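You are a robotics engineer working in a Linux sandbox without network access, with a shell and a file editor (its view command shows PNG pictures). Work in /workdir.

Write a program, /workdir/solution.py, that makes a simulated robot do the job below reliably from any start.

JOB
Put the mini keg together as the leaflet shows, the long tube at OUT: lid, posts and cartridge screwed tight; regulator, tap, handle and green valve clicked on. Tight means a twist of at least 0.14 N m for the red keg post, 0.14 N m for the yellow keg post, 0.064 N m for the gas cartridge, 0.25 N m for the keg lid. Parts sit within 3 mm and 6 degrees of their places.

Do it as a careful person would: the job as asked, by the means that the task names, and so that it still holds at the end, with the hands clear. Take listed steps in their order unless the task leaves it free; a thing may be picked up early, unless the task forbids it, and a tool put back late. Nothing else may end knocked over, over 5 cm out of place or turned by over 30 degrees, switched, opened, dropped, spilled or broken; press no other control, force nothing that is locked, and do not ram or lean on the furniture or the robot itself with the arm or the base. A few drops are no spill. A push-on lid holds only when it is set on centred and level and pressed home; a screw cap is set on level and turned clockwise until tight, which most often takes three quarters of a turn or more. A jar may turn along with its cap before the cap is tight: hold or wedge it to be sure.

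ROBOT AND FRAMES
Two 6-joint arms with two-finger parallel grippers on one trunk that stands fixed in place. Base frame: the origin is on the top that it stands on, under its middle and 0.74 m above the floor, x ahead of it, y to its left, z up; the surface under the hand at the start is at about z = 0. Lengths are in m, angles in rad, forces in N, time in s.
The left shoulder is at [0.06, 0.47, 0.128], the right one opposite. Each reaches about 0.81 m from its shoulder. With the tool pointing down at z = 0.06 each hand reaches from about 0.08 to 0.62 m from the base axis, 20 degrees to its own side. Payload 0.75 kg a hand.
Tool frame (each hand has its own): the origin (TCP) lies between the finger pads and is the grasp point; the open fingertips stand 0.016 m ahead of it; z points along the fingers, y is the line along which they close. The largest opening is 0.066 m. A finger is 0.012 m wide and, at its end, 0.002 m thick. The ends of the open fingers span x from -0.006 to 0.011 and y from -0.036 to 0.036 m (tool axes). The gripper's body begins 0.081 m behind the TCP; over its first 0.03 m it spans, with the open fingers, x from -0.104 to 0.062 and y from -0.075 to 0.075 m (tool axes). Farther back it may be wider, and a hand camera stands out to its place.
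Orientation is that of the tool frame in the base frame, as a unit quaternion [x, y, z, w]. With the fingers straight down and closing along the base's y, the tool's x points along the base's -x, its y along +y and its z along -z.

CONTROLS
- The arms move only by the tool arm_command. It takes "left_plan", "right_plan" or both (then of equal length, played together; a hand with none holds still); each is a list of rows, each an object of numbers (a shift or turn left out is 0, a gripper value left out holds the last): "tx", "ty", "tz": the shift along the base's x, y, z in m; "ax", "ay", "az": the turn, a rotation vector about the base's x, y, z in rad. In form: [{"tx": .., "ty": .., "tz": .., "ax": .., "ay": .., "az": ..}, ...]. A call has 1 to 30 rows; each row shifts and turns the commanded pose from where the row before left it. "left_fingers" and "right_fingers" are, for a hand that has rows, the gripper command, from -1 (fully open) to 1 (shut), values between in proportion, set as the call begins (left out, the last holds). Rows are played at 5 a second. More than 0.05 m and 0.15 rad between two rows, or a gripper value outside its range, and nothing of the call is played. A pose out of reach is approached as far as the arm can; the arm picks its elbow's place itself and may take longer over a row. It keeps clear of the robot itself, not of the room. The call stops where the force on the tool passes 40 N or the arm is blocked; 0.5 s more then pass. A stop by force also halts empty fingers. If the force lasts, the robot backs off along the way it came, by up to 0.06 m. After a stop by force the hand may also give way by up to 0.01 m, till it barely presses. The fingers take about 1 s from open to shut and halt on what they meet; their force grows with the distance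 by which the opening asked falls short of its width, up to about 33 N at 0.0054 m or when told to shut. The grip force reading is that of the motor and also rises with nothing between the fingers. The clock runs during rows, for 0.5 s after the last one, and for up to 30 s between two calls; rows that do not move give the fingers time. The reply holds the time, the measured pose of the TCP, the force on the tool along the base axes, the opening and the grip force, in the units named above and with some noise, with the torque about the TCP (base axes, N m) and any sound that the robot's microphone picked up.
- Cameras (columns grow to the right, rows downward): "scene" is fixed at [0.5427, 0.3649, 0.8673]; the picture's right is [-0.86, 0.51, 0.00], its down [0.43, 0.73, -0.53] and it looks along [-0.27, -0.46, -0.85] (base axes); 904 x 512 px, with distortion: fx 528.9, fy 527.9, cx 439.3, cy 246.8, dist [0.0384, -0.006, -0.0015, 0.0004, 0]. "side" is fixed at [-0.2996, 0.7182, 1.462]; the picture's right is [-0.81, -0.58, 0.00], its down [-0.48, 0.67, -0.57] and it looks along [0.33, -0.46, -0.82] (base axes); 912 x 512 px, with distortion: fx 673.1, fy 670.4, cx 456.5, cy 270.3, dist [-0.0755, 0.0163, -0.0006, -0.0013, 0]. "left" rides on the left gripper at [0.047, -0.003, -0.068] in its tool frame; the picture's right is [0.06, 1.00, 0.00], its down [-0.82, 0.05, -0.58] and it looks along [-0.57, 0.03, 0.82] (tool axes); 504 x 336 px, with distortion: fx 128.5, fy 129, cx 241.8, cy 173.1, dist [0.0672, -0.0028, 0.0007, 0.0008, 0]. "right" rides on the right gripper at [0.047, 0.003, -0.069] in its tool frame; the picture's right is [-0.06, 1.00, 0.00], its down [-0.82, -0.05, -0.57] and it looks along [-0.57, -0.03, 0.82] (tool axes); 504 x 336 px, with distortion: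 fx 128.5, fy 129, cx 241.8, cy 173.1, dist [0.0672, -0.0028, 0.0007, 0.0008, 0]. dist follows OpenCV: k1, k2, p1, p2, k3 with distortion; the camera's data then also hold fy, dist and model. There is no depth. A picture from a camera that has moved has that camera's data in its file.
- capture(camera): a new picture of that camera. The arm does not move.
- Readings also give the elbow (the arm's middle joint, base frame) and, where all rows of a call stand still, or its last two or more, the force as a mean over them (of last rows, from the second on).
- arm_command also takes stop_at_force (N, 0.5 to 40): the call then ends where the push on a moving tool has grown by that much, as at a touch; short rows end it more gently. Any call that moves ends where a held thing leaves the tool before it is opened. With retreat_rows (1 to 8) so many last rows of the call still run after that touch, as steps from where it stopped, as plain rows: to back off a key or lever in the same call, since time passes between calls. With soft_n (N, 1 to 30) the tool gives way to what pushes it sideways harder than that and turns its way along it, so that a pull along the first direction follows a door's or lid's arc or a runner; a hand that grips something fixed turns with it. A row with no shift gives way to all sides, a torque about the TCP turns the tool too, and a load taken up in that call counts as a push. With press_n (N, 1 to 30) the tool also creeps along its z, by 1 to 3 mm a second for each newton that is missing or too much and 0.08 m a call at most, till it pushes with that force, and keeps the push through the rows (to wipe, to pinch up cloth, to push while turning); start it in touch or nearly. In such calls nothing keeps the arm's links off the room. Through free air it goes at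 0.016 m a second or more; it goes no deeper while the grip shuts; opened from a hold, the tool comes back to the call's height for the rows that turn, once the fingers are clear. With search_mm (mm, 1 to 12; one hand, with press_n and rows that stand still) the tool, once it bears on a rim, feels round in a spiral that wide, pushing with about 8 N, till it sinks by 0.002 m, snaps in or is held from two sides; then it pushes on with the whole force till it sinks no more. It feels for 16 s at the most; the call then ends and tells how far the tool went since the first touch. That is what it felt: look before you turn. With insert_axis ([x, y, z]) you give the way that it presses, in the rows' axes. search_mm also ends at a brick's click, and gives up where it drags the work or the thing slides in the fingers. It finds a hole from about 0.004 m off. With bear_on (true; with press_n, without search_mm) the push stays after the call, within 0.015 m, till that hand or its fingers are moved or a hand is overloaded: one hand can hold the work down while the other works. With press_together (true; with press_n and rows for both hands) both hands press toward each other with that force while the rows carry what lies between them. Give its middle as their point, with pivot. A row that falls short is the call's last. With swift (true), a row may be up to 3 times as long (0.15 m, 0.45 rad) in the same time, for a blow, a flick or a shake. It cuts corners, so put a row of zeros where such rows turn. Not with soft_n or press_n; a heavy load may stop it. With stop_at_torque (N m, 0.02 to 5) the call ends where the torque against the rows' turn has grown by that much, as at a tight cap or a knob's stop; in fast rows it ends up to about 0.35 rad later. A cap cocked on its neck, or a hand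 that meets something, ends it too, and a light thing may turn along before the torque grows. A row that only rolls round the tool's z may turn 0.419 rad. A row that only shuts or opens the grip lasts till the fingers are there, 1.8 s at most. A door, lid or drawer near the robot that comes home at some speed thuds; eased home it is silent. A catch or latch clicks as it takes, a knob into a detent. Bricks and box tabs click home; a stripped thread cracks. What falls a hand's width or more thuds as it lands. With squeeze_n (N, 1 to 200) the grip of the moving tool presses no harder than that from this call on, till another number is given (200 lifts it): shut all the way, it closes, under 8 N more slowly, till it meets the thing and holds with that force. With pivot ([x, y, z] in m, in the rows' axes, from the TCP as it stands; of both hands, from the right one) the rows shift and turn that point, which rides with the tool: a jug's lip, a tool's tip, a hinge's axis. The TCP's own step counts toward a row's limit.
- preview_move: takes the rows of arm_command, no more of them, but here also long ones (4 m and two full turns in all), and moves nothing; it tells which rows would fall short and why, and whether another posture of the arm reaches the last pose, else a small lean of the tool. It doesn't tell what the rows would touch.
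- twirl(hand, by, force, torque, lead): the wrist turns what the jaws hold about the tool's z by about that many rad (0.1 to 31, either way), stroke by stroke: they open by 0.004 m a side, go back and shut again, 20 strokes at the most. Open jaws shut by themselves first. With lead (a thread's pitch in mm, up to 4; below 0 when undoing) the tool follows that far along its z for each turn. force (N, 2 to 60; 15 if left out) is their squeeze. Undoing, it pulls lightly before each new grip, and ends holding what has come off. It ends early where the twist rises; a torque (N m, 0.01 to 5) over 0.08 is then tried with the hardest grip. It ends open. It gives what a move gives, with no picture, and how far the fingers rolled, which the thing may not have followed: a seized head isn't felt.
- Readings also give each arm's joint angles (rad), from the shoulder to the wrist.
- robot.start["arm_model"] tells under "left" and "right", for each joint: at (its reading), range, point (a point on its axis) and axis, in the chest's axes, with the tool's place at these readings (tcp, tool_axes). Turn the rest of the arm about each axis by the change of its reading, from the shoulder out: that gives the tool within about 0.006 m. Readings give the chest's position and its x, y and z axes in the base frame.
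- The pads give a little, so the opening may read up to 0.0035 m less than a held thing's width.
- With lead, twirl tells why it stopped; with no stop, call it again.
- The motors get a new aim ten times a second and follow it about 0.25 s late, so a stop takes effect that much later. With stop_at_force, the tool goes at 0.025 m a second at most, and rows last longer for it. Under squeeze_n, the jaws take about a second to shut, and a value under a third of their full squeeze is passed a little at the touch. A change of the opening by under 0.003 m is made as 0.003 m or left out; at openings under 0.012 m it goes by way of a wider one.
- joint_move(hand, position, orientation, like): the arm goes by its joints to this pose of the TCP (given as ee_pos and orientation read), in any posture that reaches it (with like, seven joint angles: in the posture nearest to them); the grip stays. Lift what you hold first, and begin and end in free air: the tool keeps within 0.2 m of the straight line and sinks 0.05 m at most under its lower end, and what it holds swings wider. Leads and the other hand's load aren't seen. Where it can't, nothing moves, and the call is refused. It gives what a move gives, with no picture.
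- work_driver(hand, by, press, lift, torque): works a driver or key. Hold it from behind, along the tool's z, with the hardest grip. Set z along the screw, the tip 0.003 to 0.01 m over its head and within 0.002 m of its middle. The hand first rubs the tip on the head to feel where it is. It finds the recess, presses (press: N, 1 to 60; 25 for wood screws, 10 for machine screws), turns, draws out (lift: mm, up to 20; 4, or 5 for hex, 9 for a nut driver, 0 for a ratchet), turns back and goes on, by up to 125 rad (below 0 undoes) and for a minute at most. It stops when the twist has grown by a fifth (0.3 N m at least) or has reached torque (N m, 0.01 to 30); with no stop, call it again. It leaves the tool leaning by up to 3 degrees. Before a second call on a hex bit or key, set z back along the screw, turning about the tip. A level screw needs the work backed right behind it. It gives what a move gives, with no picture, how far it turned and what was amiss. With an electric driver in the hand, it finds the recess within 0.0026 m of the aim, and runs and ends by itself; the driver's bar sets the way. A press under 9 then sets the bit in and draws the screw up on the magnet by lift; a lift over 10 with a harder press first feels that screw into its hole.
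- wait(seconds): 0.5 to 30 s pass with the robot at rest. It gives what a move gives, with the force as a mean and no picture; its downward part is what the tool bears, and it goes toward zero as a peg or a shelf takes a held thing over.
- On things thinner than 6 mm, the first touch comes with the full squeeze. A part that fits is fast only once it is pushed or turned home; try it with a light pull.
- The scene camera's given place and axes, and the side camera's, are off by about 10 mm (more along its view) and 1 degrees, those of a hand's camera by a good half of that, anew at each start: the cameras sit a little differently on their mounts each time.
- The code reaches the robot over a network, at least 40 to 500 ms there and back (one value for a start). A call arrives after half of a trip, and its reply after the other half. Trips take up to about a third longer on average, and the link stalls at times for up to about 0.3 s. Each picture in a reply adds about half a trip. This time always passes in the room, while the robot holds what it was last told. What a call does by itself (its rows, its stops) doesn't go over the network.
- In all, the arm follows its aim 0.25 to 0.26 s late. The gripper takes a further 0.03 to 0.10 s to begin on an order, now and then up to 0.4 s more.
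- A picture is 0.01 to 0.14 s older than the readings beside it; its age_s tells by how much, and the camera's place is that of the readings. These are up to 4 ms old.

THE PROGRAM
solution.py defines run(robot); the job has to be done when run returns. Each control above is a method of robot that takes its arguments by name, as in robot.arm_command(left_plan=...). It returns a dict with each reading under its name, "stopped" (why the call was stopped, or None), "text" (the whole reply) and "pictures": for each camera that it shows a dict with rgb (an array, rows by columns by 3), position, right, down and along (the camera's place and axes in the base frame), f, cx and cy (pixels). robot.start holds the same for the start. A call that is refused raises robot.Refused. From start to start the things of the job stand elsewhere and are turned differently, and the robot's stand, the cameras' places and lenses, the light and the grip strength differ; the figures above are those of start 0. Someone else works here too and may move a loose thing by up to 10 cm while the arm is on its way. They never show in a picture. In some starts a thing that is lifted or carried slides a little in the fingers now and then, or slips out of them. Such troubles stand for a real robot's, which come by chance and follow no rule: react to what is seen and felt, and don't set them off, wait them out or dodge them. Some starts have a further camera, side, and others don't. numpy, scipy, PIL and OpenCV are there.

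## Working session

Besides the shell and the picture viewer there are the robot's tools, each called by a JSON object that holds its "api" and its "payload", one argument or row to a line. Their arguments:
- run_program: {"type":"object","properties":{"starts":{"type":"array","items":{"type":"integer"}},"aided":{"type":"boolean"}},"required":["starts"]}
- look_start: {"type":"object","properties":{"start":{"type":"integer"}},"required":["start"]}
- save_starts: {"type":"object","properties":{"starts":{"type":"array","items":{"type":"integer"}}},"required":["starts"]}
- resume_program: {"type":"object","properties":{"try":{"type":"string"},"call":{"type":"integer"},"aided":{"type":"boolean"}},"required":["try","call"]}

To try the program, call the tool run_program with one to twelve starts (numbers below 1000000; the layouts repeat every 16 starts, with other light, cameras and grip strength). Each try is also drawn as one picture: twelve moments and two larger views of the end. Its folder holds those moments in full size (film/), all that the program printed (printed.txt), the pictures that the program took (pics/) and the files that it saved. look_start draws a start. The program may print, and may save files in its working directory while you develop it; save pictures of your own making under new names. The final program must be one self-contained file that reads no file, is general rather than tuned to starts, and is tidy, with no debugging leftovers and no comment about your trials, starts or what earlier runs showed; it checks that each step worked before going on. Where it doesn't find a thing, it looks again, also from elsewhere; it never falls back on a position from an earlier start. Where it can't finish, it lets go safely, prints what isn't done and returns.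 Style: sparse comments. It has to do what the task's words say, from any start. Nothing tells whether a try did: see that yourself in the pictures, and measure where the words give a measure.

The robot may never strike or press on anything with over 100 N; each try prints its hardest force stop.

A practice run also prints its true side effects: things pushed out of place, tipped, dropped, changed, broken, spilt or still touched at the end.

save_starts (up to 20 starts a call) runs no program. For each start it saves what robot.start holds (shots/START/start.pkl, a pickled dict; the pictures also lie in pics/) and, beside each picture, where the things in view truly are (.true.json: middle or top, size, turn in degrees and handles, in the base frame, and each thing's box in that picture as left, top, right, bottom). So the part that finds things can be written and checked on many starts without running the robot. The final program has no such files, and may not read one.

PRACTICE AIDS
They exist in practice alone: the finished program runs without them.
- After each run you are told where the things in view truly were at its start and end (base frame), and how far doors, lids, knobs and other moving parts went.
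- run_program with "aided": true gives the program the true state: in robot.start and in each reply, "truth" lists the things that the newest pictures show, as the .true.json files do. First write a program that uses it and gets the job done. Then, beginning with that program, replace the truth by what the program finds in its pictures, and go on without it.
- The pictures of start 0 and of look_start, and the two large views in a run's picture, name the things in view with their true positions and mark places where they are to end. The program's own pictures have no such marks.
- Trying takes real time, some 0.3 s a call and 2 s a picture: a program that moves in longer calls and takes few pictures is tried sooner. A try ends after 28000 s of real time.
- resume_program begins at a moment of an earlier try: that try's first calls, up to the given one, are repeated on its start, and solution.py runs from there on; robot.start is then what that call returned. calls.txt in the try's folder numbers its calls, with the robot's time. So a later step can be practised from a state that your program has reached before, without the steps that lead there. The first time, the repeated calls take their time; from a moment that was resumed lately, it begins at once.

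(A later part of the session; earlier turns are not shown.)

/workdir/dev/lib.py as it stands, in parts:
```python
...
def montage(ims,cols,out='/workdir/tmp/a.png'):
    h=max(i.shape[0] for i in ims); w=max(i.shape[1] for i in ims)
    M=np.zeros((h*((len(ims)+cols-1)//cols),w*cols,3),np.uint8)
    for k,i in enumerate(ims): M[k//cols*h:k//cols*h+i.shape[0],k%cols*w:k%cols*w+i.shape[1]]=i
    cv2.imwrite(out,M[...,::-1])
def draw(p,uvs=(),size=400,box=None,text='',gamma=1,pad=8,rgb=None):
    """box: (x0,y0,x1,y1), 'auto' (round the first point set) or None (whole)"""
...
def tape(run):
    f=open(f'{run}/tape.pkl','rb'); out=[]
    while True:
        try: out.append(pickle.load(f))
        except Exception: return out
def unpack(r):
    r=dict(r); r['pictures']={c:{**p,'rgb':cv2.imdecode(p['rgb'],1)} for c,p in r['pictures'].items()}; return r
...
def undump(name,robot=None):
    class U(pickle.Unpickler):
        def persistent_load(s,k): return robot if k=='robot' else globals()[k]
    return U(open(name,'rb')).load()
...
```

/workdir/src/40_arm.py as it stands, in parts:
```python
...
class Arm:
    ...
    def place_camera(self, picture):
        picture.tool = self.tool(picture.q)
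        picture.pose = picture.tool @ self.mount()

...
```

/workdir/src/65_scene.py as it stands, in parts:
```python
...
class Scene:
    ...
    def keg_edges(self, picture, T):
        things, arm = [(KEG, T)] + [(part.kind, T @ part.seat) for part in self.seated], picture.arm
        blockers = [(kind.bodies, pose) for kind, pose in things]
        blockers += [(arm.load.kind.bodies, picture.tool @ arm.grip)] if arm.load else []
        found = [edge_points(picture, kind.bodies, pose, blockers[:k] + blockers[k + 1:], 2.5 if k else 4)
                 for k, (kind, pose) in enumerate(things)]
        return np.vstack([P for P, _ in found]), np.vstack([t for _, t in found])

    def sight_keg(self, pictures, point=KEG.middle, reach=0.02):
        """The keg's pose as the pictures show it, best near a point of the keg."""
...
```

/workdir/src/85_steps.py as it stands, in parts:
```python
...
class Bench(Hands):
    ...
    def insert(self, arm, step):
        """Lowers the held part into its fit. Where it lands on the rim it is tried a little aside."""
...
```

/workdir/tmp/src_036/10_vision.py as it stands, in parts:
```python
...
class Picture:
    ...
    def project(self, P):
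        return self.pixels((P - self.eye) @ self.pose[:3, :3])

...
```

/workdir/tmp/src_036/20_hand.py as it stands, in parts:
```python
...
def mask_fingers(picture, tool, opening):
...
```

```bash
cd /workdir; cat > dev/at.py <<'E'
import sys; sys.path.insert(0,'/workdir/dev')
from lib import *
def scene_at(run,k):
    run=glob.glob('/workdir/runs/'+run+'*')[0]; S=undump(f'{run}/state{k}.pkl'); return S['B'],tape(run)
def pic_at(B,T,n):
    w=B.world; name,kw,r=T[n]; assert name=='capture',name
    w.reading=r if 'clock' in r else [x[2] for x in T[:n] if 'clock' in x[2]][-1]
    arm=[a for a in w.arms if a.side==kw['camera']][0]
    p=Picture(unpack(r)['pictures'][arm.side]); p.arm,p.q,p.opening=arm,arm.q,arm.opening; arm.place_camera(p); mask_fingers(p,p.tool,p.opening); p.truth=r.get('truth'); return p
E
cat > tmp/k1.py <<'E'
import sys; sys.path.insert(0,'/workdir/dev')
from at import *
import lib; lib.note=lambda *a:print(*a)
ims=[]
for run,k,n in (('041_start58',3,432),('041_start57',7,607)):
    B,T=scene_at(run,k); p=pic_at(B,T,n); K=B.sight_keg([p],np.array([-.058,0,.115]))
    ims+=[draw(p,(),900,(60,0,440,260)),draw(p,[p.project(B.keg_edges(p,K)[0])],900,(60,0,440,260))]
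montage(ims,2)
E
python tmp/k1.py
```

```text
keg 0.41489507891370647 191 [-0.0551 -1.0806  0.1402  7.7929  0.7032 -2.3761]
keg 0.36903269588996973 407 [-0.7039  0.3912  0.6721  1.1492 -3.4173  6.1299]
```

View /workdir/tmp/a.png

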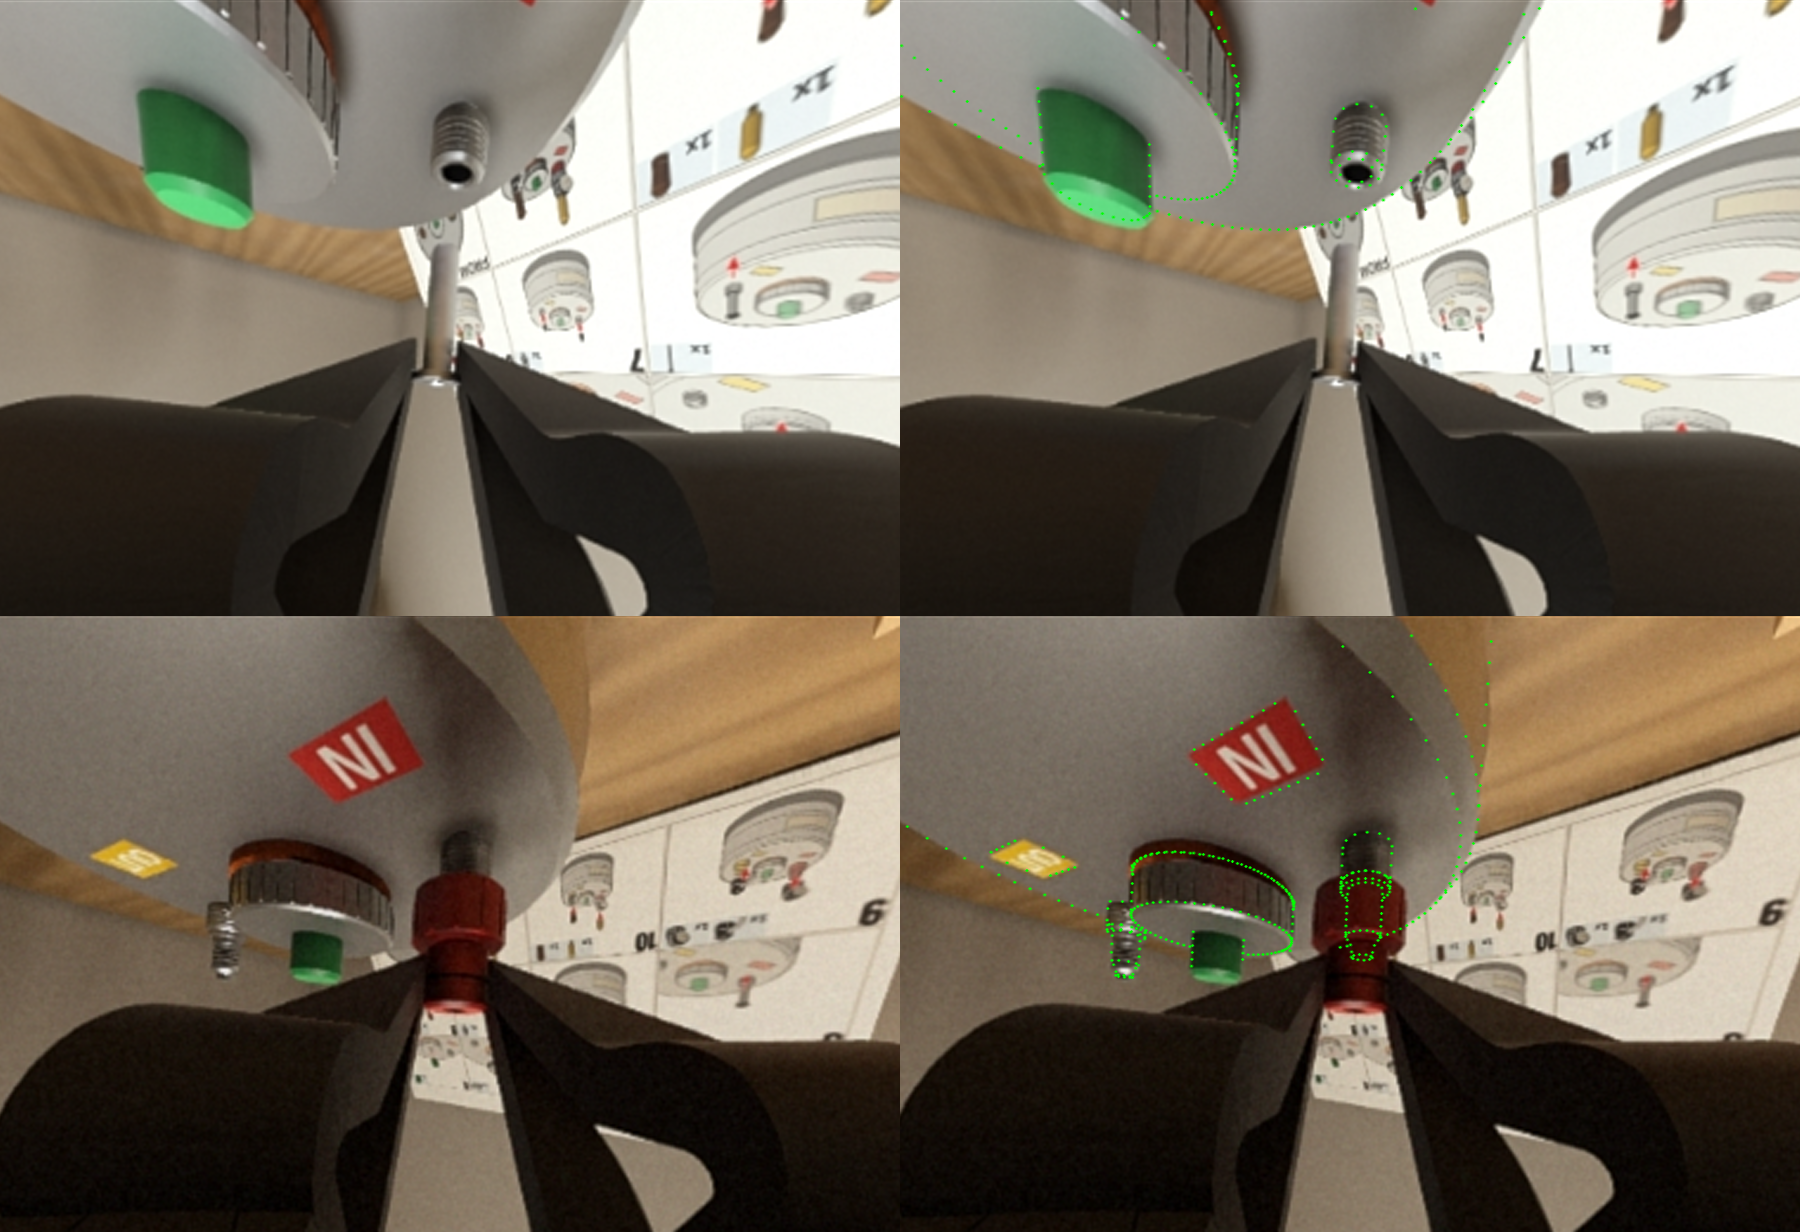

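```bash
cd /workdir; wc -l src/*.py; ls; cat dev/wrap.py; cat dev/lib.py
```

```text
   116 src/00_geometry.py
   291 src/10_vision.py
   117 src/20_hand.py
   159 src/30_kinds.py
   332 src/40_arm.py
   109 src/50_find.py
   228 src/55_parts.py
   130 src/60_survey.py
   134 src/65_scene.py
   181 src/70_plan.py
   137 src/80_handle.py
   269 src/85_steps.py
    23 src/90_run.py
  2226 total
dev
pics
runs
shots
solution.py
src
start0
tmp
"""dev entry: the real run() with logging, truth lines and a state saved after each step"""
import sys; sys.path.insert(0,'/workdir/dev')
import lib
from lib import *
Thing.__str__=lambda p:(lambda t:'err '+str(np.round((p.middle-t['centre'])*1e3).astype(int).tolist())+f' tilt {t["tilt"]:.0f}' if t else '')(truth_of(p.kind,p.middle))
_complete=Bench.complete; _init=Bench.__init__; _recover=Bench.recover; _sits=Bench.sits
def save(B,k): dump(dict(w=B.world,B=B,n=ROBOT[0].n,k=k),f'state{k}.pkl'); note('SAVED',k,'t',float(B.world.reading['clock']))
def complete(B,step):
    _complete(B,step)
    if step.thread: say_truth(step.kind,carry(B.keg.pose,step.seat[:3,3]))
    save(B,STEPS.index(step)+1)
def init(B,w): _init(B,w); save(B,0)
def sits(B,part,step,pictures):
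    r=_sits(B,part,step,pictures); say_truth(step.kind,carry(B.keg.pose,step.seat[:3,3])); return r
Bench.complete=complete; Bench.__init__=init; Bench.sits=sits
@guarded
def whole(robot): lib.run(robot)
def rest_of(path,last=13):
    @guarded
    def run(robot):
        S=resumed(robot,glob.glob('/workdir/runs/'+path)[0]); B=S['B']; B.__class__=Bench
        try:
            for step in STEPS[S.get('k',12):last]: B.complete(step)
        except Trouble as e: print('Stopped',e)
        clear_away(B.world,B)
    return run
"""loads the concatenated sources as this module's namespace, plus drawing helpers"""
import os
os.environ.setdefault('OPENBLAS_NUM_THREADS','1')
import glob, pickle, json, time, sys
for _f in sorted(glob.glob('/workdir/src/*.py')): exec(compile(open(_f).read(),_f,'exec'))
np.set_printoptions(precision=4, suppress=True, linewidth=170)
def montage(ims,cols,out='/workdir/tmp/a.png'):
    h=max(i.shape[0] for i in ims); w=max(i.shape[1] for i in ims)
    M=np.zeros((h*((len(ims)+cols-1)//cols),w*cols,3),np.uint8)
    for k,i in enumerate(ims): M[k//cols*h:k//cols*h+i.shape[0],k%cols*w:k%cols*w+i.shape[1]]=i
    cv2.imwrite(out,M[...,::-1])
def draw(p,uvs=(),size=400,box=None,text='',gamma=1,pad=8,rgb=None):
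    """box: (x0,y0,x1,y1), 'auto' (round the first point set) or None (whole)"""
    rgb=p.rgb if rgb is None else rgb
    if isinstance(box,str):
        if len(uvs[0]): lo,hi=uvs[0].min(0),uvs[0].max(0); r=(hi-lo).max()/2+pad; c=(lo+hi)/2; box=np.r_[c-r,c+r]
        else: box=None
    if box is None: box=(0,0,rgb.shape[1],rgb.shape[0])
    s=size/(box[2]-box[0]); A=np.array([[s,0,-box[0]*s],[0,s,-box[1]*s]],float)
    im=cv2.warpAffine(rgb,A,(size,int((box[3]-box[1])*s+.5)),flags=cv2.INTER_CUBIC)
    if gamma!=1: im=(255*(im/255.)**gamma).astype(np.uint8)
    for uv,col in zip(uvs,[(0,255,0),(255,0,255),(0,255,255),(0,0,255),(255,255,0)]*9):
        for u in np.reshape(uv,(-1,2)): cv2.circle(im,tuple(np.round(np.clip((u-box[:2])*s,-999,9999)*16).astype(int)),13,col,-1,cv2.LINE_AA,4)
    if text: cv2.putText(im,text,(3,13),0,.45,(0,0,0),3); cv2.putText(im,text,(3,13),0,.45,(255,255,255),1)
    return im
def oldpic(f):
    d=pickle.load(open(f[:-4]+'.pkl','rb')); d['rgb']=cv2.imread(f)[...,::-1].copy(); p=Picture(d); p.state=d['state']; p.truth=d['truth']; return p
class Tape:
    """records every reply for replay"""
    def __init__(s,robot):
        s.robot=robot; s.start=robot.start; s.Refused=robot.Refused; s.n=0; s.f=open('tape.pkl','wb'); pickle.dump(('start',{},robot.start),s.f); s.t0=time.time()
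    def __getattr__(s,name):
        if name.startswith('__'): raise AttributeError(name)
        def call(**k):
            s.n+=1
            try: r=getattr(s.robot,name)(**k)
            except s.Refused as e:
                print('REFUSED',name,e); pickle.dump((name,k,{'refused':str(e)}),s.f); raise
            lean=dict(r); lean['pictures']={c:{**p,'rgb':cv2.imencode('.png',p['rgb'])[1]} for c,p in (r.get('pictures') or {}).items()}
            pickle.dump((name,k,lean),s.f); s.f.flush(); s.last=r
            if r.get('truth'): s.truth=r['truth']
            if r.get('stopped'): print('  [stop]',s.n,name,r['stopped'])
            return r
        return call
def tape(run):
    f=open(f'{run}/tape.pkl','rb'); out=[]
    while True:
        try: out.append(pickle.load(f))
        except Exception: return out
def unpack(r):
    r=dict(r); r['pictures']={c:{**p,'rgb':cv2.imdecode(p['rgb'],1)} for c,p in r['pictures'].items()}; return r
class Replay:
    class Refused(Exception): pass
    def __init__(s,run,n=0): s.T=tape(run); s.start=s.T[0][2]; s.n=n
    def __getattr__(s,name):
        if name.startswith('__'): raise AttributeError(name)
        def call(**k):
            s.n+=1; n,_,r=s.T[s.n]
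            assert n==name,(s.n,n,name)
            if 'refused' in r: raise s.Refused(r['refused'])
            if r.get('truth'): s.truth=r['truth']
            return unpack(r)
        return call
class _P(pickle.Pickler):
    def persistent_id(s,o):
        if isinstance(o,(Tape,Replay)): return 'robot'
        if isinstance(o,Kind):
            for k,v in globals().items():
                if v is o: return k
    def reducer_override(s,o):
        if isinstance(o,Picture):
            d={k:v for k,v in o.__dict__.items() if k not in('cache','rgb','free')}
            return _pic,(cv2.imencode('.png',o.rgb)[1],cv2.imencode('.png',o.free)[1]),d
        return NotImplemented
def _pic(rgb,free):
    p=Picture.__new__(Picture); p.rgb=cv2.imdecode(rgb,1); p.free=cv2.imdecode(free,0); return p
def dump(o,name): _P(open(name,'wb')).dump(o)
def undump(name,robot=None):
    class U(pickle.Unpickler):
        def persistent_load(s,k): return robot if k=='robot' else globals()[k]
    return U(open(name,'rb')).load()
def truths(start):
    out={}
    for f in glob.glob(f'/workdir/shots/{start%16}/pics/*.true.json'):
        for t in json.load(open(f))['things']: out[t['name'],tuple(t['centre'])]=t
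    return list(out.values())
def start_no(): return int(os.getcwd().split('start')[-1].split('_')[0])

NAMES={'lid gasket':GASKET,'keg lid':LID,'relief valve':VALVE,'short dip tube':SHORT_TUBE,'long dip tube':LONG_TUBE,'poppet valve':POPPET,'red keg post':RED_POST,'yellow keg post':YELLOW_POST,'gas regulator':REGULATOR,'tap coupler':TAP,'tap handle':HANDLE,'gas cartridge':CARTRIDGE,'tube block':TUBE_BLOCK,'cartridge block':CARTRIDGE_BLOCK,'valve block':VALVE_BLOCK}

# ---- debugging hooks
SHOWN=[0]; ROBOT=[None]
def note(*words):
    out=[]
    for x in words:
        if isinstance(x,np.ndarray) and x.ndim: out.append('['+' '.join(f'{v:.1f}' for v in x.ravel())+']')
        elif isinstance(x,(float,np.floating,np.ndarray)): out.append(f'{float(x):.2f}')
        else: out.append(str(x))
    open('log.txt','a').write(f'{getattr(ROBOT[0],"n",0):4} '+' '.join(out)+'\n')
def shown(name,picture,*fits):
    os.makedirs('my',exist_ok=True); SHOWN[0]+=1
    uvs=[picture.project(edge_points(picture,k.bodies,T,spacing=4)[0]) for k,T in fits]
    k,T=fits[0]; u=picture.project(carry(T,k.skin if hasattr(k,'skin') else KEG.bodies[0].corners())); lo,hi=u.min(0),u.max(0); r=max((hi-lo).max()/2+14,32); c=(lo+hi)/2; box=np.r_[c-r,c+r]
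    n=getattr(ROBOT[0],"n",0)
    im=np.hstack([draw(picture,(),300,box,f'{n} {name}'),draw(picture,uvs,300,box)])
    cv2.imwrite(f'my/{n:04}_{name}.png',im[...,::-1])
def truth_of(kind,near=None):
    tr=[t for t in getattr(ROBOT[0],'truth',[]) if NAMES.get(t['name']) is kind or (kind is KEG and t['name']=='mini keg')]
    if near is not None: tr.sort(key=lambda t:norm(near-t['centre']))
    return tr[0] if tr else None
def say_truth(kind,near=None):
    t=truth_of(kind,near); k=truth_of(KEG)
    if t and k:
        rel=turn(Z,-k['yaw']*DEG)@(np.array(t['centre'])-[*k['centre'][:2],0])
        note('TRUTH',kind.name,rel*1e3,'yaw',t['yaw'],'tilt',t['tilt'],'keg',np.array(k['centre'])*1e3,k['yaw'],k['tilt'],{a:b for a,b in t.items() if a not in('name','centre','size','yaw','tilt','box','foot_top_z')} or '')
    else: note('TRUTH none',kind.name,t)
Solid.bore=-1.
def guarded(f):
    def run(robot):
        robot=ROBOT[0]=Tape(robot)
        try: f(robot)
        except Exception as e:
            import traceback; note(traceback.format_exc()[-900:]); print('EXC',repr(e)[:150])
    return run
def resumed(robot,path):
    S=undump(path,robot); w=S['w']; w.reading=robot.start; w.robot=robot; robot.n=S['n']; return S
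def said(w): return [l for l in w.reading['text'].split('\n') if not l.startswith(('left','right','clock','chest'))]
def true_pose(p):
    t=truth_of(p.kind,p.middle); return frame(p=np.r_[np.array(t['centre'])[:2]-p.middle[:2],0])@p.pose
def best_plan(w,keg,p,seat,lift=0,rise=0.02,arms=None):
    low=carry(p.pose,p.kind.skin)[:,2].min(); p.pose=shift(z=-low+(.004 if any(len(t.kind.holes) and t.distance(p.pose[:3,3]+UP*.005)<0 for t in w.things) else 0))@p.pose
    yc=np.where(HEADINGS==0,0,0 if p.kind.round else 3.)
    plan=min([Plan(a,pick_costs(a,p),place_costs(a,p.kind,keg.pose@seat@shift(z=lift),rise,[p]),p.kind,yc) for a in arms or w.arms],key=lambda p:p.cost)
    note('====',p.kind.name,plan.arm.side,'cost',plan.cost,'lean',plan.lean/DEG,'depth',plan.depth*1e3,'at',plan.point*1e3,'yaw',plan.yaw/DEG,'low',low*1e3)
    assert np.isfinite(plan.cost); return plan
def fetch(B,p,plan,seat,height):
    arm=plan.arm; park(B.world.other(arm))
    for k in range(4):
        try:
            B.pick(p,plan); return B.hover(plan,seat,height)
        except Stopped as e:
            assert 'left the tool' in str(e)
            note('LOST'); arm.load=None; arm.set_fingers(plan.opening); arm.look(); say_truth(p.kind,p.middle); p.pose=true_pose(p)
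def rel(B,arm,seat):
    D=inverse(B.keg.pose@seat)@arm.pose@arm.grip; return np.r_[D[:3,3]*1e3,rotvec(bend(UP,D[:3,2]))[:2]/DEG]
def get_plan(B,p,seat,lift=0,rise=0.02):
    w=B.world; keg=B.keg; yc=np.where(HEADINGS==0,0,0 if p.kind.round else 3.)
    places={a:place_costs(a,p.kind,keg.pose@seat@shift(z=lift),rise,[p]) for a in w.arms}
    for k in range(2):
        picks={a:pick_costs(a,p) for a in w.arms}
        plan=cheapest(best_transfer(a,p.kind,picks[a],places[a],yc) for a in w.arms)
        note('====',p.kind.name,plan.arm.side,'cost',plan.cost,'lean',plan.lean/DEG,'depth',plan.depth*1e3,'at',plan.point*1e3,'yaw',plan.yaw/DEG)
        if plan.cost<7 or k: break
        cost,first,M=way_round(w,p,picks,places,yc); note('relay',cost,first.cost,first.arm.side,first.lean/DEG,M[:3,3]*1e3)
        if cost+2>plan.cost: break
        arm=first.arm; park(w.other(arm)); B.pick(p,first)
        goal=M@inverse(arm.grip); arm.travel(arm.solve(shift(z=.025)@goal),1); arm.slide(goal,step=.005,rest=2)
        p.pose=arm.pose@arm.grip; arm.set_fingers(first.opening); arm.load=None; arm.slide(arm.pose@shift(z=-BACK_OFF),rest=2)
    assert np.isfinite(plan.cost); return plan
Kind.holes=np.zeros((0,3)); Kind.holds=()
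def upgrade(B):
    B.__class__=Bench
    for a in B.world.arms: a.plan=None
    return B
def off(arm,home): 
    D=inverse(home@arm.grip)@arm.pose@arm.grip; return np.r_[home[:3,:3]@arm.grip[:3,:3]@D[:3,3]*1e3,rotvec(bend(UP,D[:3,2]))[:2]/DEG]
```

```bash
cd /workdir; cat src/85_steps.py src/90_run.py
```

```text
# ---------------------------------------------------------------- putting parts on

class Thread:
    """Pitch (mm) and turns of a thread; where the part is held (height and width, mm); the
    squeeze and the push on it (N); and the wrist's torque that shows it to be tight (N m)."""

    def __init__(self, pitch, turns, height, width, squeeze, push, tight):
        self.pitch, self.height, self.width = np.array([pitch, height, width]) * MM
        self.turns, self.squeeze, self.push, self.tight = turns, squeeze, push, tight


class Step:
    """A part's seat on the keg (x, z) and the way there, in mm.

    Counted from the seat, the part is free at clear, meets the narrow fit at mouth, is let go at
    lift and then stands at rest."""

    def __init__(self, kind, x, z, mouth, lift, rest, clear=0, thread=None, click=False):
        self.kind, self.seat, self.thread, self.click = kind, shift(x * MM, 0, z * MM), thread, click
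        self.mouth, self.lift, self.rest, self.clear = np.array([mouth, lift, rest, max(clear, mouth)]) * MM


POST_THREAD = Thread(1.5, 3, 28, 17.4, 200, 2, 0.26)
STEPS = [
    Step(GASKET, 0, 112, 14, 13, 0),
    Step(LID, 0, 118, 8, 4, 4, thread=Thread(2, 2, 10, 53.6, 28, 6, 0.58)),
    Step(VALVE, 0, 125.5, 6.5, 3.5, 3.5, click=True),
    Step(SHORT_TUBE, -PORT_X, 90, 34, 22, 0),
    Step(LONG_TUBE, PORT_X, 20, 104, 24, 0),
    Step(POPPET, -PORT_X, 120, 6, 0, 0),
    Step(POPPET, PORT_X, 120, 6, 0, 0),
    Step(RED_POST, -PORT_X, 112.7, 11.3, 4.5, 4.5, 32, POST_THREAD),
    Step(YELLOW_POST, PORT_X, 112.7, 11.3, 4.5, 4.5, 32, POST_THREAD),
    Step(REGULATOR, -PORT_X, 128, 17.5, 1, 1, click=True),
    Step(TAP, PORT_X, 128, 17.5, 1, 1, click=True),
    Step(CARTRIDGE, -PORT_X, 159, 9, 3, 3, thread=Thread(1, 3, 31, 17.8, 22, 2, 0.15)),
    Step(HANDLE, PORT_X, 158.5, 10.5, 1.5, 1.5, click=True)]
# Where a part is tried, in mm toward the camera and across: a picture tells least along the first.
TRIES = np.array([(0, 0), (1, 0), (-1, 0), (0, 0), (0, 0.9), (0, -0.9), (2, 0), (-2, 0), (3, 0), (-3, 0)]) * MM


SEAT_DOUBT = np.array([0.7 * MM, 0.7 * MM, 1 * MM, 0.03, 0.03, 0.05])
ATTEMPTS = 7


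class Bench(Hands):
    """Puts the parts on the keg."""

    def aim(self, arm):
        """Looks at the held part and the keg; gives the tool frame that has the part in its seat."""
        picture, seat = arm.look(), arm.load.seat
        if abs(arm.opening - arm.plan.held) > 3 * MM:
            raise Trouble(f'the {arm.load.kind.name} has slipped')
        load = self.sight_load(picture)
        keg = self.sight_keg([picture], seat[:3, 3])
        shown('aim', picture, (arm.load.kind, load.pose), (KEG, keg))
        return keg @ seat @ inverse(arm.grip)

    def hover(self, arm, step):
        above = shift(z=step.clear + 0.016) @ self.keg.pose @ arm.load.seat @ inverse(arm.grip)
        arm.travel(arm.solve(arm.within_reach(above)), 2)
        arm.slide(shift(z=step.clear + 0.004) @ self.aim(arm), step=0.004, rest=2, learn=0.8)
        if step.clear > step.mouth:
            home = self.aim(arm)
            arm.settle(shift(z=step.clear + 0.004) @ home, arm.grip[:3, 3], 0.7 * MM, 2 * MM, 3)
            arm.slide(shift(z=step.mouth + 0.004) @ home, step=0.005, rest=2, learn=0.5)

    def insert(self, arm, step):
        """Lowers the held part into its fit. Where it lands on the rim it is tried a little aside."""
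        depth, highest, presses = min(step.mouth - step.rest, 0.008), 0., 0
        for ahead, across in TRIES:
            home, foot = self.aim(arm), arm.grip[:3, 3]
            side = unit(home[:3, 1] * [1, 1, 0])
            home = frame(p=np.cross(UP, side) * ahead + side * across) @ home
            miss = arm.settle(shift(z=step.mouth + 0.003) @ home, foot, 0.3 * MM, 1.5 * MM)
            if step.kind is GASKET:
                return arm.slide(shift(z=step.lift) @ home, step=0.003, rest=2)
            if step.kind is VALVE:
                arm.slide(shift(z=step.mouth - 0.001) @ home, step=0.003, rest=2)
                arm.feel_in(22)
                note('felt', self.world.reading['text'].split('first touch')[-1][:60].replace('\n', ' '))
                depth = 0
            else:
                arm.slide(shift(z=step.mouth - depth - 0.003) @ home, step=0.003, rest=2)
            height = (carry(arm.pose, foot) - carry(home, foot))[2]
            note('try', ahead * 1e3, across * 1e3, 'settled', miss[:3] * 1e3, 'at', (carry(arm.pose, foot) - carry(home, foot)) * 1e3, 'mouth', step.mouth * 1e3, arm.read('wrist_force'))
            highest = max(highest, height)
            if height < max(step.mouth, highest) - 0.55 * depth or depth < 0.004:
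                if step.lift < step.mouth - depth - 0.003:
                    arm.slide(shift(z=step.lift - 0.002) @ home, step=0.006, rest=2)
                if not step.click or self.click(arm):
                    return arm.relax()
                presses += 1
            arm.slide(shift(z=step.mouth + 0.005) @ home, step=0.005, rest=2)
            if presses > 2:
                break
        raise Trouble(f'the {step.kind.name} does not go in')

    def click(self, arm):
        """Presses harder and harder, and once more after the snap."""
        q = arm.q
        for force in (10, 15, 20, 25, 29, 33):
            snapped = self.world.snaps
            arm.press(q, arm.grip[:3, 3], force)
            note('press', force, arm.read('wrist_force'))
            if snapped:
                break
        arm.relax()
        return self.world.snaps

    def pat(self, arm):
        """Pushes the gasket down round the neck with the tips of the open fingers."""
        down = frame(arm.pose[:3, :3], self.keg.middle + UP * 0.005) @ frame(p=-TIP)
        arm.set_fingers(0.045)
        arm.slide(shift(z=0.02) @ down, rest=2)
        arm.settle(shift(z=0.02) @ down, TIP, 1 * MM, 2 * MM, 2)
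        arm.slide(down, step=0.004, rest=2)
        note('pat', (arm.pose[:3, 3] - down[:3, 3]) * 1e3, arm.read('wrist_force'))
        arm.withdraw(BACK_OFF)

    def sits(self, part, step, pictures):
        """Whether the pictures show a part standing in its seat."""
        kind = part.kind
        T = self.sight_keg(pictures, part.seat[:3, 3]) @ part.seat @ shift(z=step.rest)
        blockers = blockers_of(self.near(T[:3, 3], [part], 0.05))
        fit = Fit(pictures, edges_of(kind, blockers), T, kind.middle, SEAT_DOUBT, (2, 1.5), slack=VIEW_SLACK)
        score = merit(kind, fit, pictures, blockers)
        note('sits', kind.name, score, fit.score, fit.count, difference(T, fit.pose, fit.about) * 1e3)
        shown('sits', pictures[-1], (kind, fit.pose))
        return score > 0.12

    def mark_seated(self, part, height):
        part.seat, part.turns, part.jams = part.seat @ shift(z=height), 0., 0
        part.pose = self.keg.pose @ part.seat
        self.seated.append(part)

    def screw(self, part, step):
        """Turns a part clockwise, stroke by stroke, till the torque shows that it is tight."""
        thread, facing = step.thread, part.pose[:3, :3]
        plan = cheapest(best_stroke(arm, part, thread.height, thread.width) for arm in self.world.arms)
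        if not np.isfinite(plan.cost):
            raise Trouble(f'no way to turn the {part.kind.name}')
        arm = plan.arm
        note('stroke', arm.side, plan.cost, plan.arc / DEG, plan.lean / DEG)
        park(self.world.other(arm))
        self.close_in(part, plan)
        while True:
            start, axis = part.pose @ plan.tool, part.pose[:3, 3]

            def sunk(angle):
                return min(thread.pitch * angle / (2 * np.pi), part.seat[2, 3] - step.seat[2, 3])

            def turned(angles):
                q = arm.solve(np.array([nudged(start, np.r_[0, 0, -sunk(a), 0, 0, -a], axis) for a in angles]))
                if not arm.reaches(q, -0.1).all():
                    raise Trouble('out of reach')
                return q

            self.grip(part, plan, thread.squeeze)
            arm.load = None
            angle, tight = self.stroke(arm, part, plan.arc, thread, turned)
            arm.relax()
            arm.set_fingers(plan.opening)
            if tight:
                break
            if part.turns > thread.turns + 1.5:
                raise Trouble(f'the {part.kind.name} does not get tight')
            arm.follow(turned(np.linspace(angle, 0, int(angle / 0.14) + 2)), rest=2)
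            part.seat = shift(z=-sunk(angle)) @ part.seat
            picture = arm.look()
            self.sight_keg([picture], part.seat[:3, 3])
            part.pose = frame(facing, part.pose[:3, 3])
            self.recheck(part, [picture])
            arm.settle(part.pose @ plan.tool, UP * DEPTHS[1], 0.6 * MM, 1.5 * MM, 3)
        part.seat, part.tight = step.seat, True
        arm.withdraw(BACK_OFF)
        self.find_keg(arm)

    def stroke(self, arm, part, arc, thread, turned):
        """How far the held part was turned, and whether it got tight."""
        angle, opening, log, tight = 0., arm.opening, [], False
        while angle < arc - 0.05 and not tight:
            near_end = part.turns > thread.turns - 0.25
            way = np.linspace(angle, min(angle + (0.25 if near_end else 0.5), arc), 7)
            path = turned(way)
            stopped = arm.follow(path[1:], rest=0, force=thread.push, stop_at_torque=0.75 * thread.tight)
            angle = way[-1]
            if stopped:
                angle = np.interp(arm.q[5], path[:, 5], way)
                arm.follow(turned(angle + np.arange(1, 5) * 0.03), rest=0, force=thread.push)
                angle += 0.12
            part.turns += (angle - way[0]) / (2 * np.pi)
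            slipped, torque = arm.opening < opening - 2.5 * MM, arm.read('torque')[2]
            part.jams += (stopped or slipped) and part.turns > thread.turns
            tight = torque > thread.tight or part.jams > 1
            log.append(f'{"S" * int(stopped)}{"X" * int(slipped)}{torque * 100:.0f}/{arm.read("wrist_force")[2]:.0f}')
            if slipped:
                break
        note('stroke', ' '.join(log), arm.opening * 1e3, 'turns', part.turns, tight)
        return angle, tight

    def take(self, part, step):
        """Picks a part up in a way that serves at its seat; gives the arm."""
        arms, kind = self.world.arms, part.kind
        seat = self.keg.pose @ step.seat @ shift(z=step.lift)
        places = {arm: place_costs(arm, kind, seat, step.clear - step.lift + 0.016, [part]) for arm in arms}
        plan = self.choose(part, places, (HEADINGS != 0) * (0. if kind.round else 15.))
        part.seat = step.seat @ spin(plan.yaw)
        self.pick(part, plan)
        return plan.arm

    def attempt(self, step):
        if not self.part:
            parts = self.loose(step.kind) or [self.search(step.kind)]
            if parts == [None]:
                raise Trouble(f'the {step.kind.name} was not found')
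            self.part = max(parts, key=lambda part: part.middle[1])
            self.part.seat = step.seat
        part = self.part
        if part not in self.seated:
            arm = next((arm for arm in self.world.arms if arm.load), None) or self.take(part, step)
            self.hover(arm, step)
            self.insert(arm, step)
            self.let_go(arm)
            if step.kind is GASKET:
                self.pat(arm)
            if not self.sits(part, step, [arm.look()]) and not step.click:
                raise Trouble(f'the {part.kind.name} is not in its seat')
            self.mark_seated(part, 0 if step.click else step.rest)
        if step.thread and not getattr(part, 'tight', False):
            self.screw(part, step)

    def recover(self, step, keep):
        """Frees the hands and looks where the keg and the part now are. keep: go on with a held part."""
        part, arms = self.part, self.world.arms
        seat = self.keg.pose @ step.seat
        for arm in arms:
            if arm.load and step.click and self.world.snaps:
                self.let_go(arm)
            foot = carry(arm.pose, arm.grip[:3, 3]) - seat[:3, 3] if arm.load else np.ones(3)
            self.free_hand(arm, max(0.02, step.clear + 0.01 - foot[2]) if norm(foot[:2]) < 0.02 else 0.02)
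        arm = max(arms, key=lambda arm: effort(arm.q, home_angles(arm)) + 9 * bool(arm.load))
        if arm.load and not (keep and abs(arm.opening - arm.plan.held) < 3 * MM):
            self.set_aside(arm)
        self.find_keg(arm)
        if not part or arm.load or part in self.seated:
            return
        if step.click and self.world.snaps:
            return self.mark_seated(part, 0)
        self.part, seat = None, self.keg.pose @ part.seat
        if norm((part.middle - seat[:3, 3])[:2]) < 0.04 and self.sits(
                part, step, close_views(self.world, carry(seat, UP * part.kind.height))):
            self.part, part.pose = part, self.keg.pose @ part.seat @ shift(z=step.rest)
            if not step.click:
                self.mark_seated(part, step.rest)
        else:
            self.look_near(part.kind, part.middle, part)

    def complete(self, step):
        self.part, self.world.snaps = None, 0
        for failures in range(ATTEMPTS):
            try:
                if failures:
                    self.recover(step, failures % 2)
                return self.attempt(step)
            except Trouble as trouble:
                note('TROUBLE', trouble)
                if failures == ATTEMPTS - 1:
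                    raise
def clear_away(world, bench):
    """Sets down whatever is still held and takes both hands away."""
    for arm in world.arms:
        try:
            if bench:
                bench.free_hand(arm)
            if arm.load:
                bench.set_aside(arm)
            park(arm)
        except Trouble as trouble:
            print(f'The {arm.side} hand could not be cleared: {trouble}')


def run(robot):
    world, bench, left = World(robot), None, list(STEPS)
    try:
        bench = Bench(world)
        while left:
            bench.complete(left[0])
            left.pop(0)
    except Trouble as trouble:
        print(f'Stopped: {trouble}. Not done:', ', '.join(step.kind.name for step in left))
    clear_away(world, bench)
```

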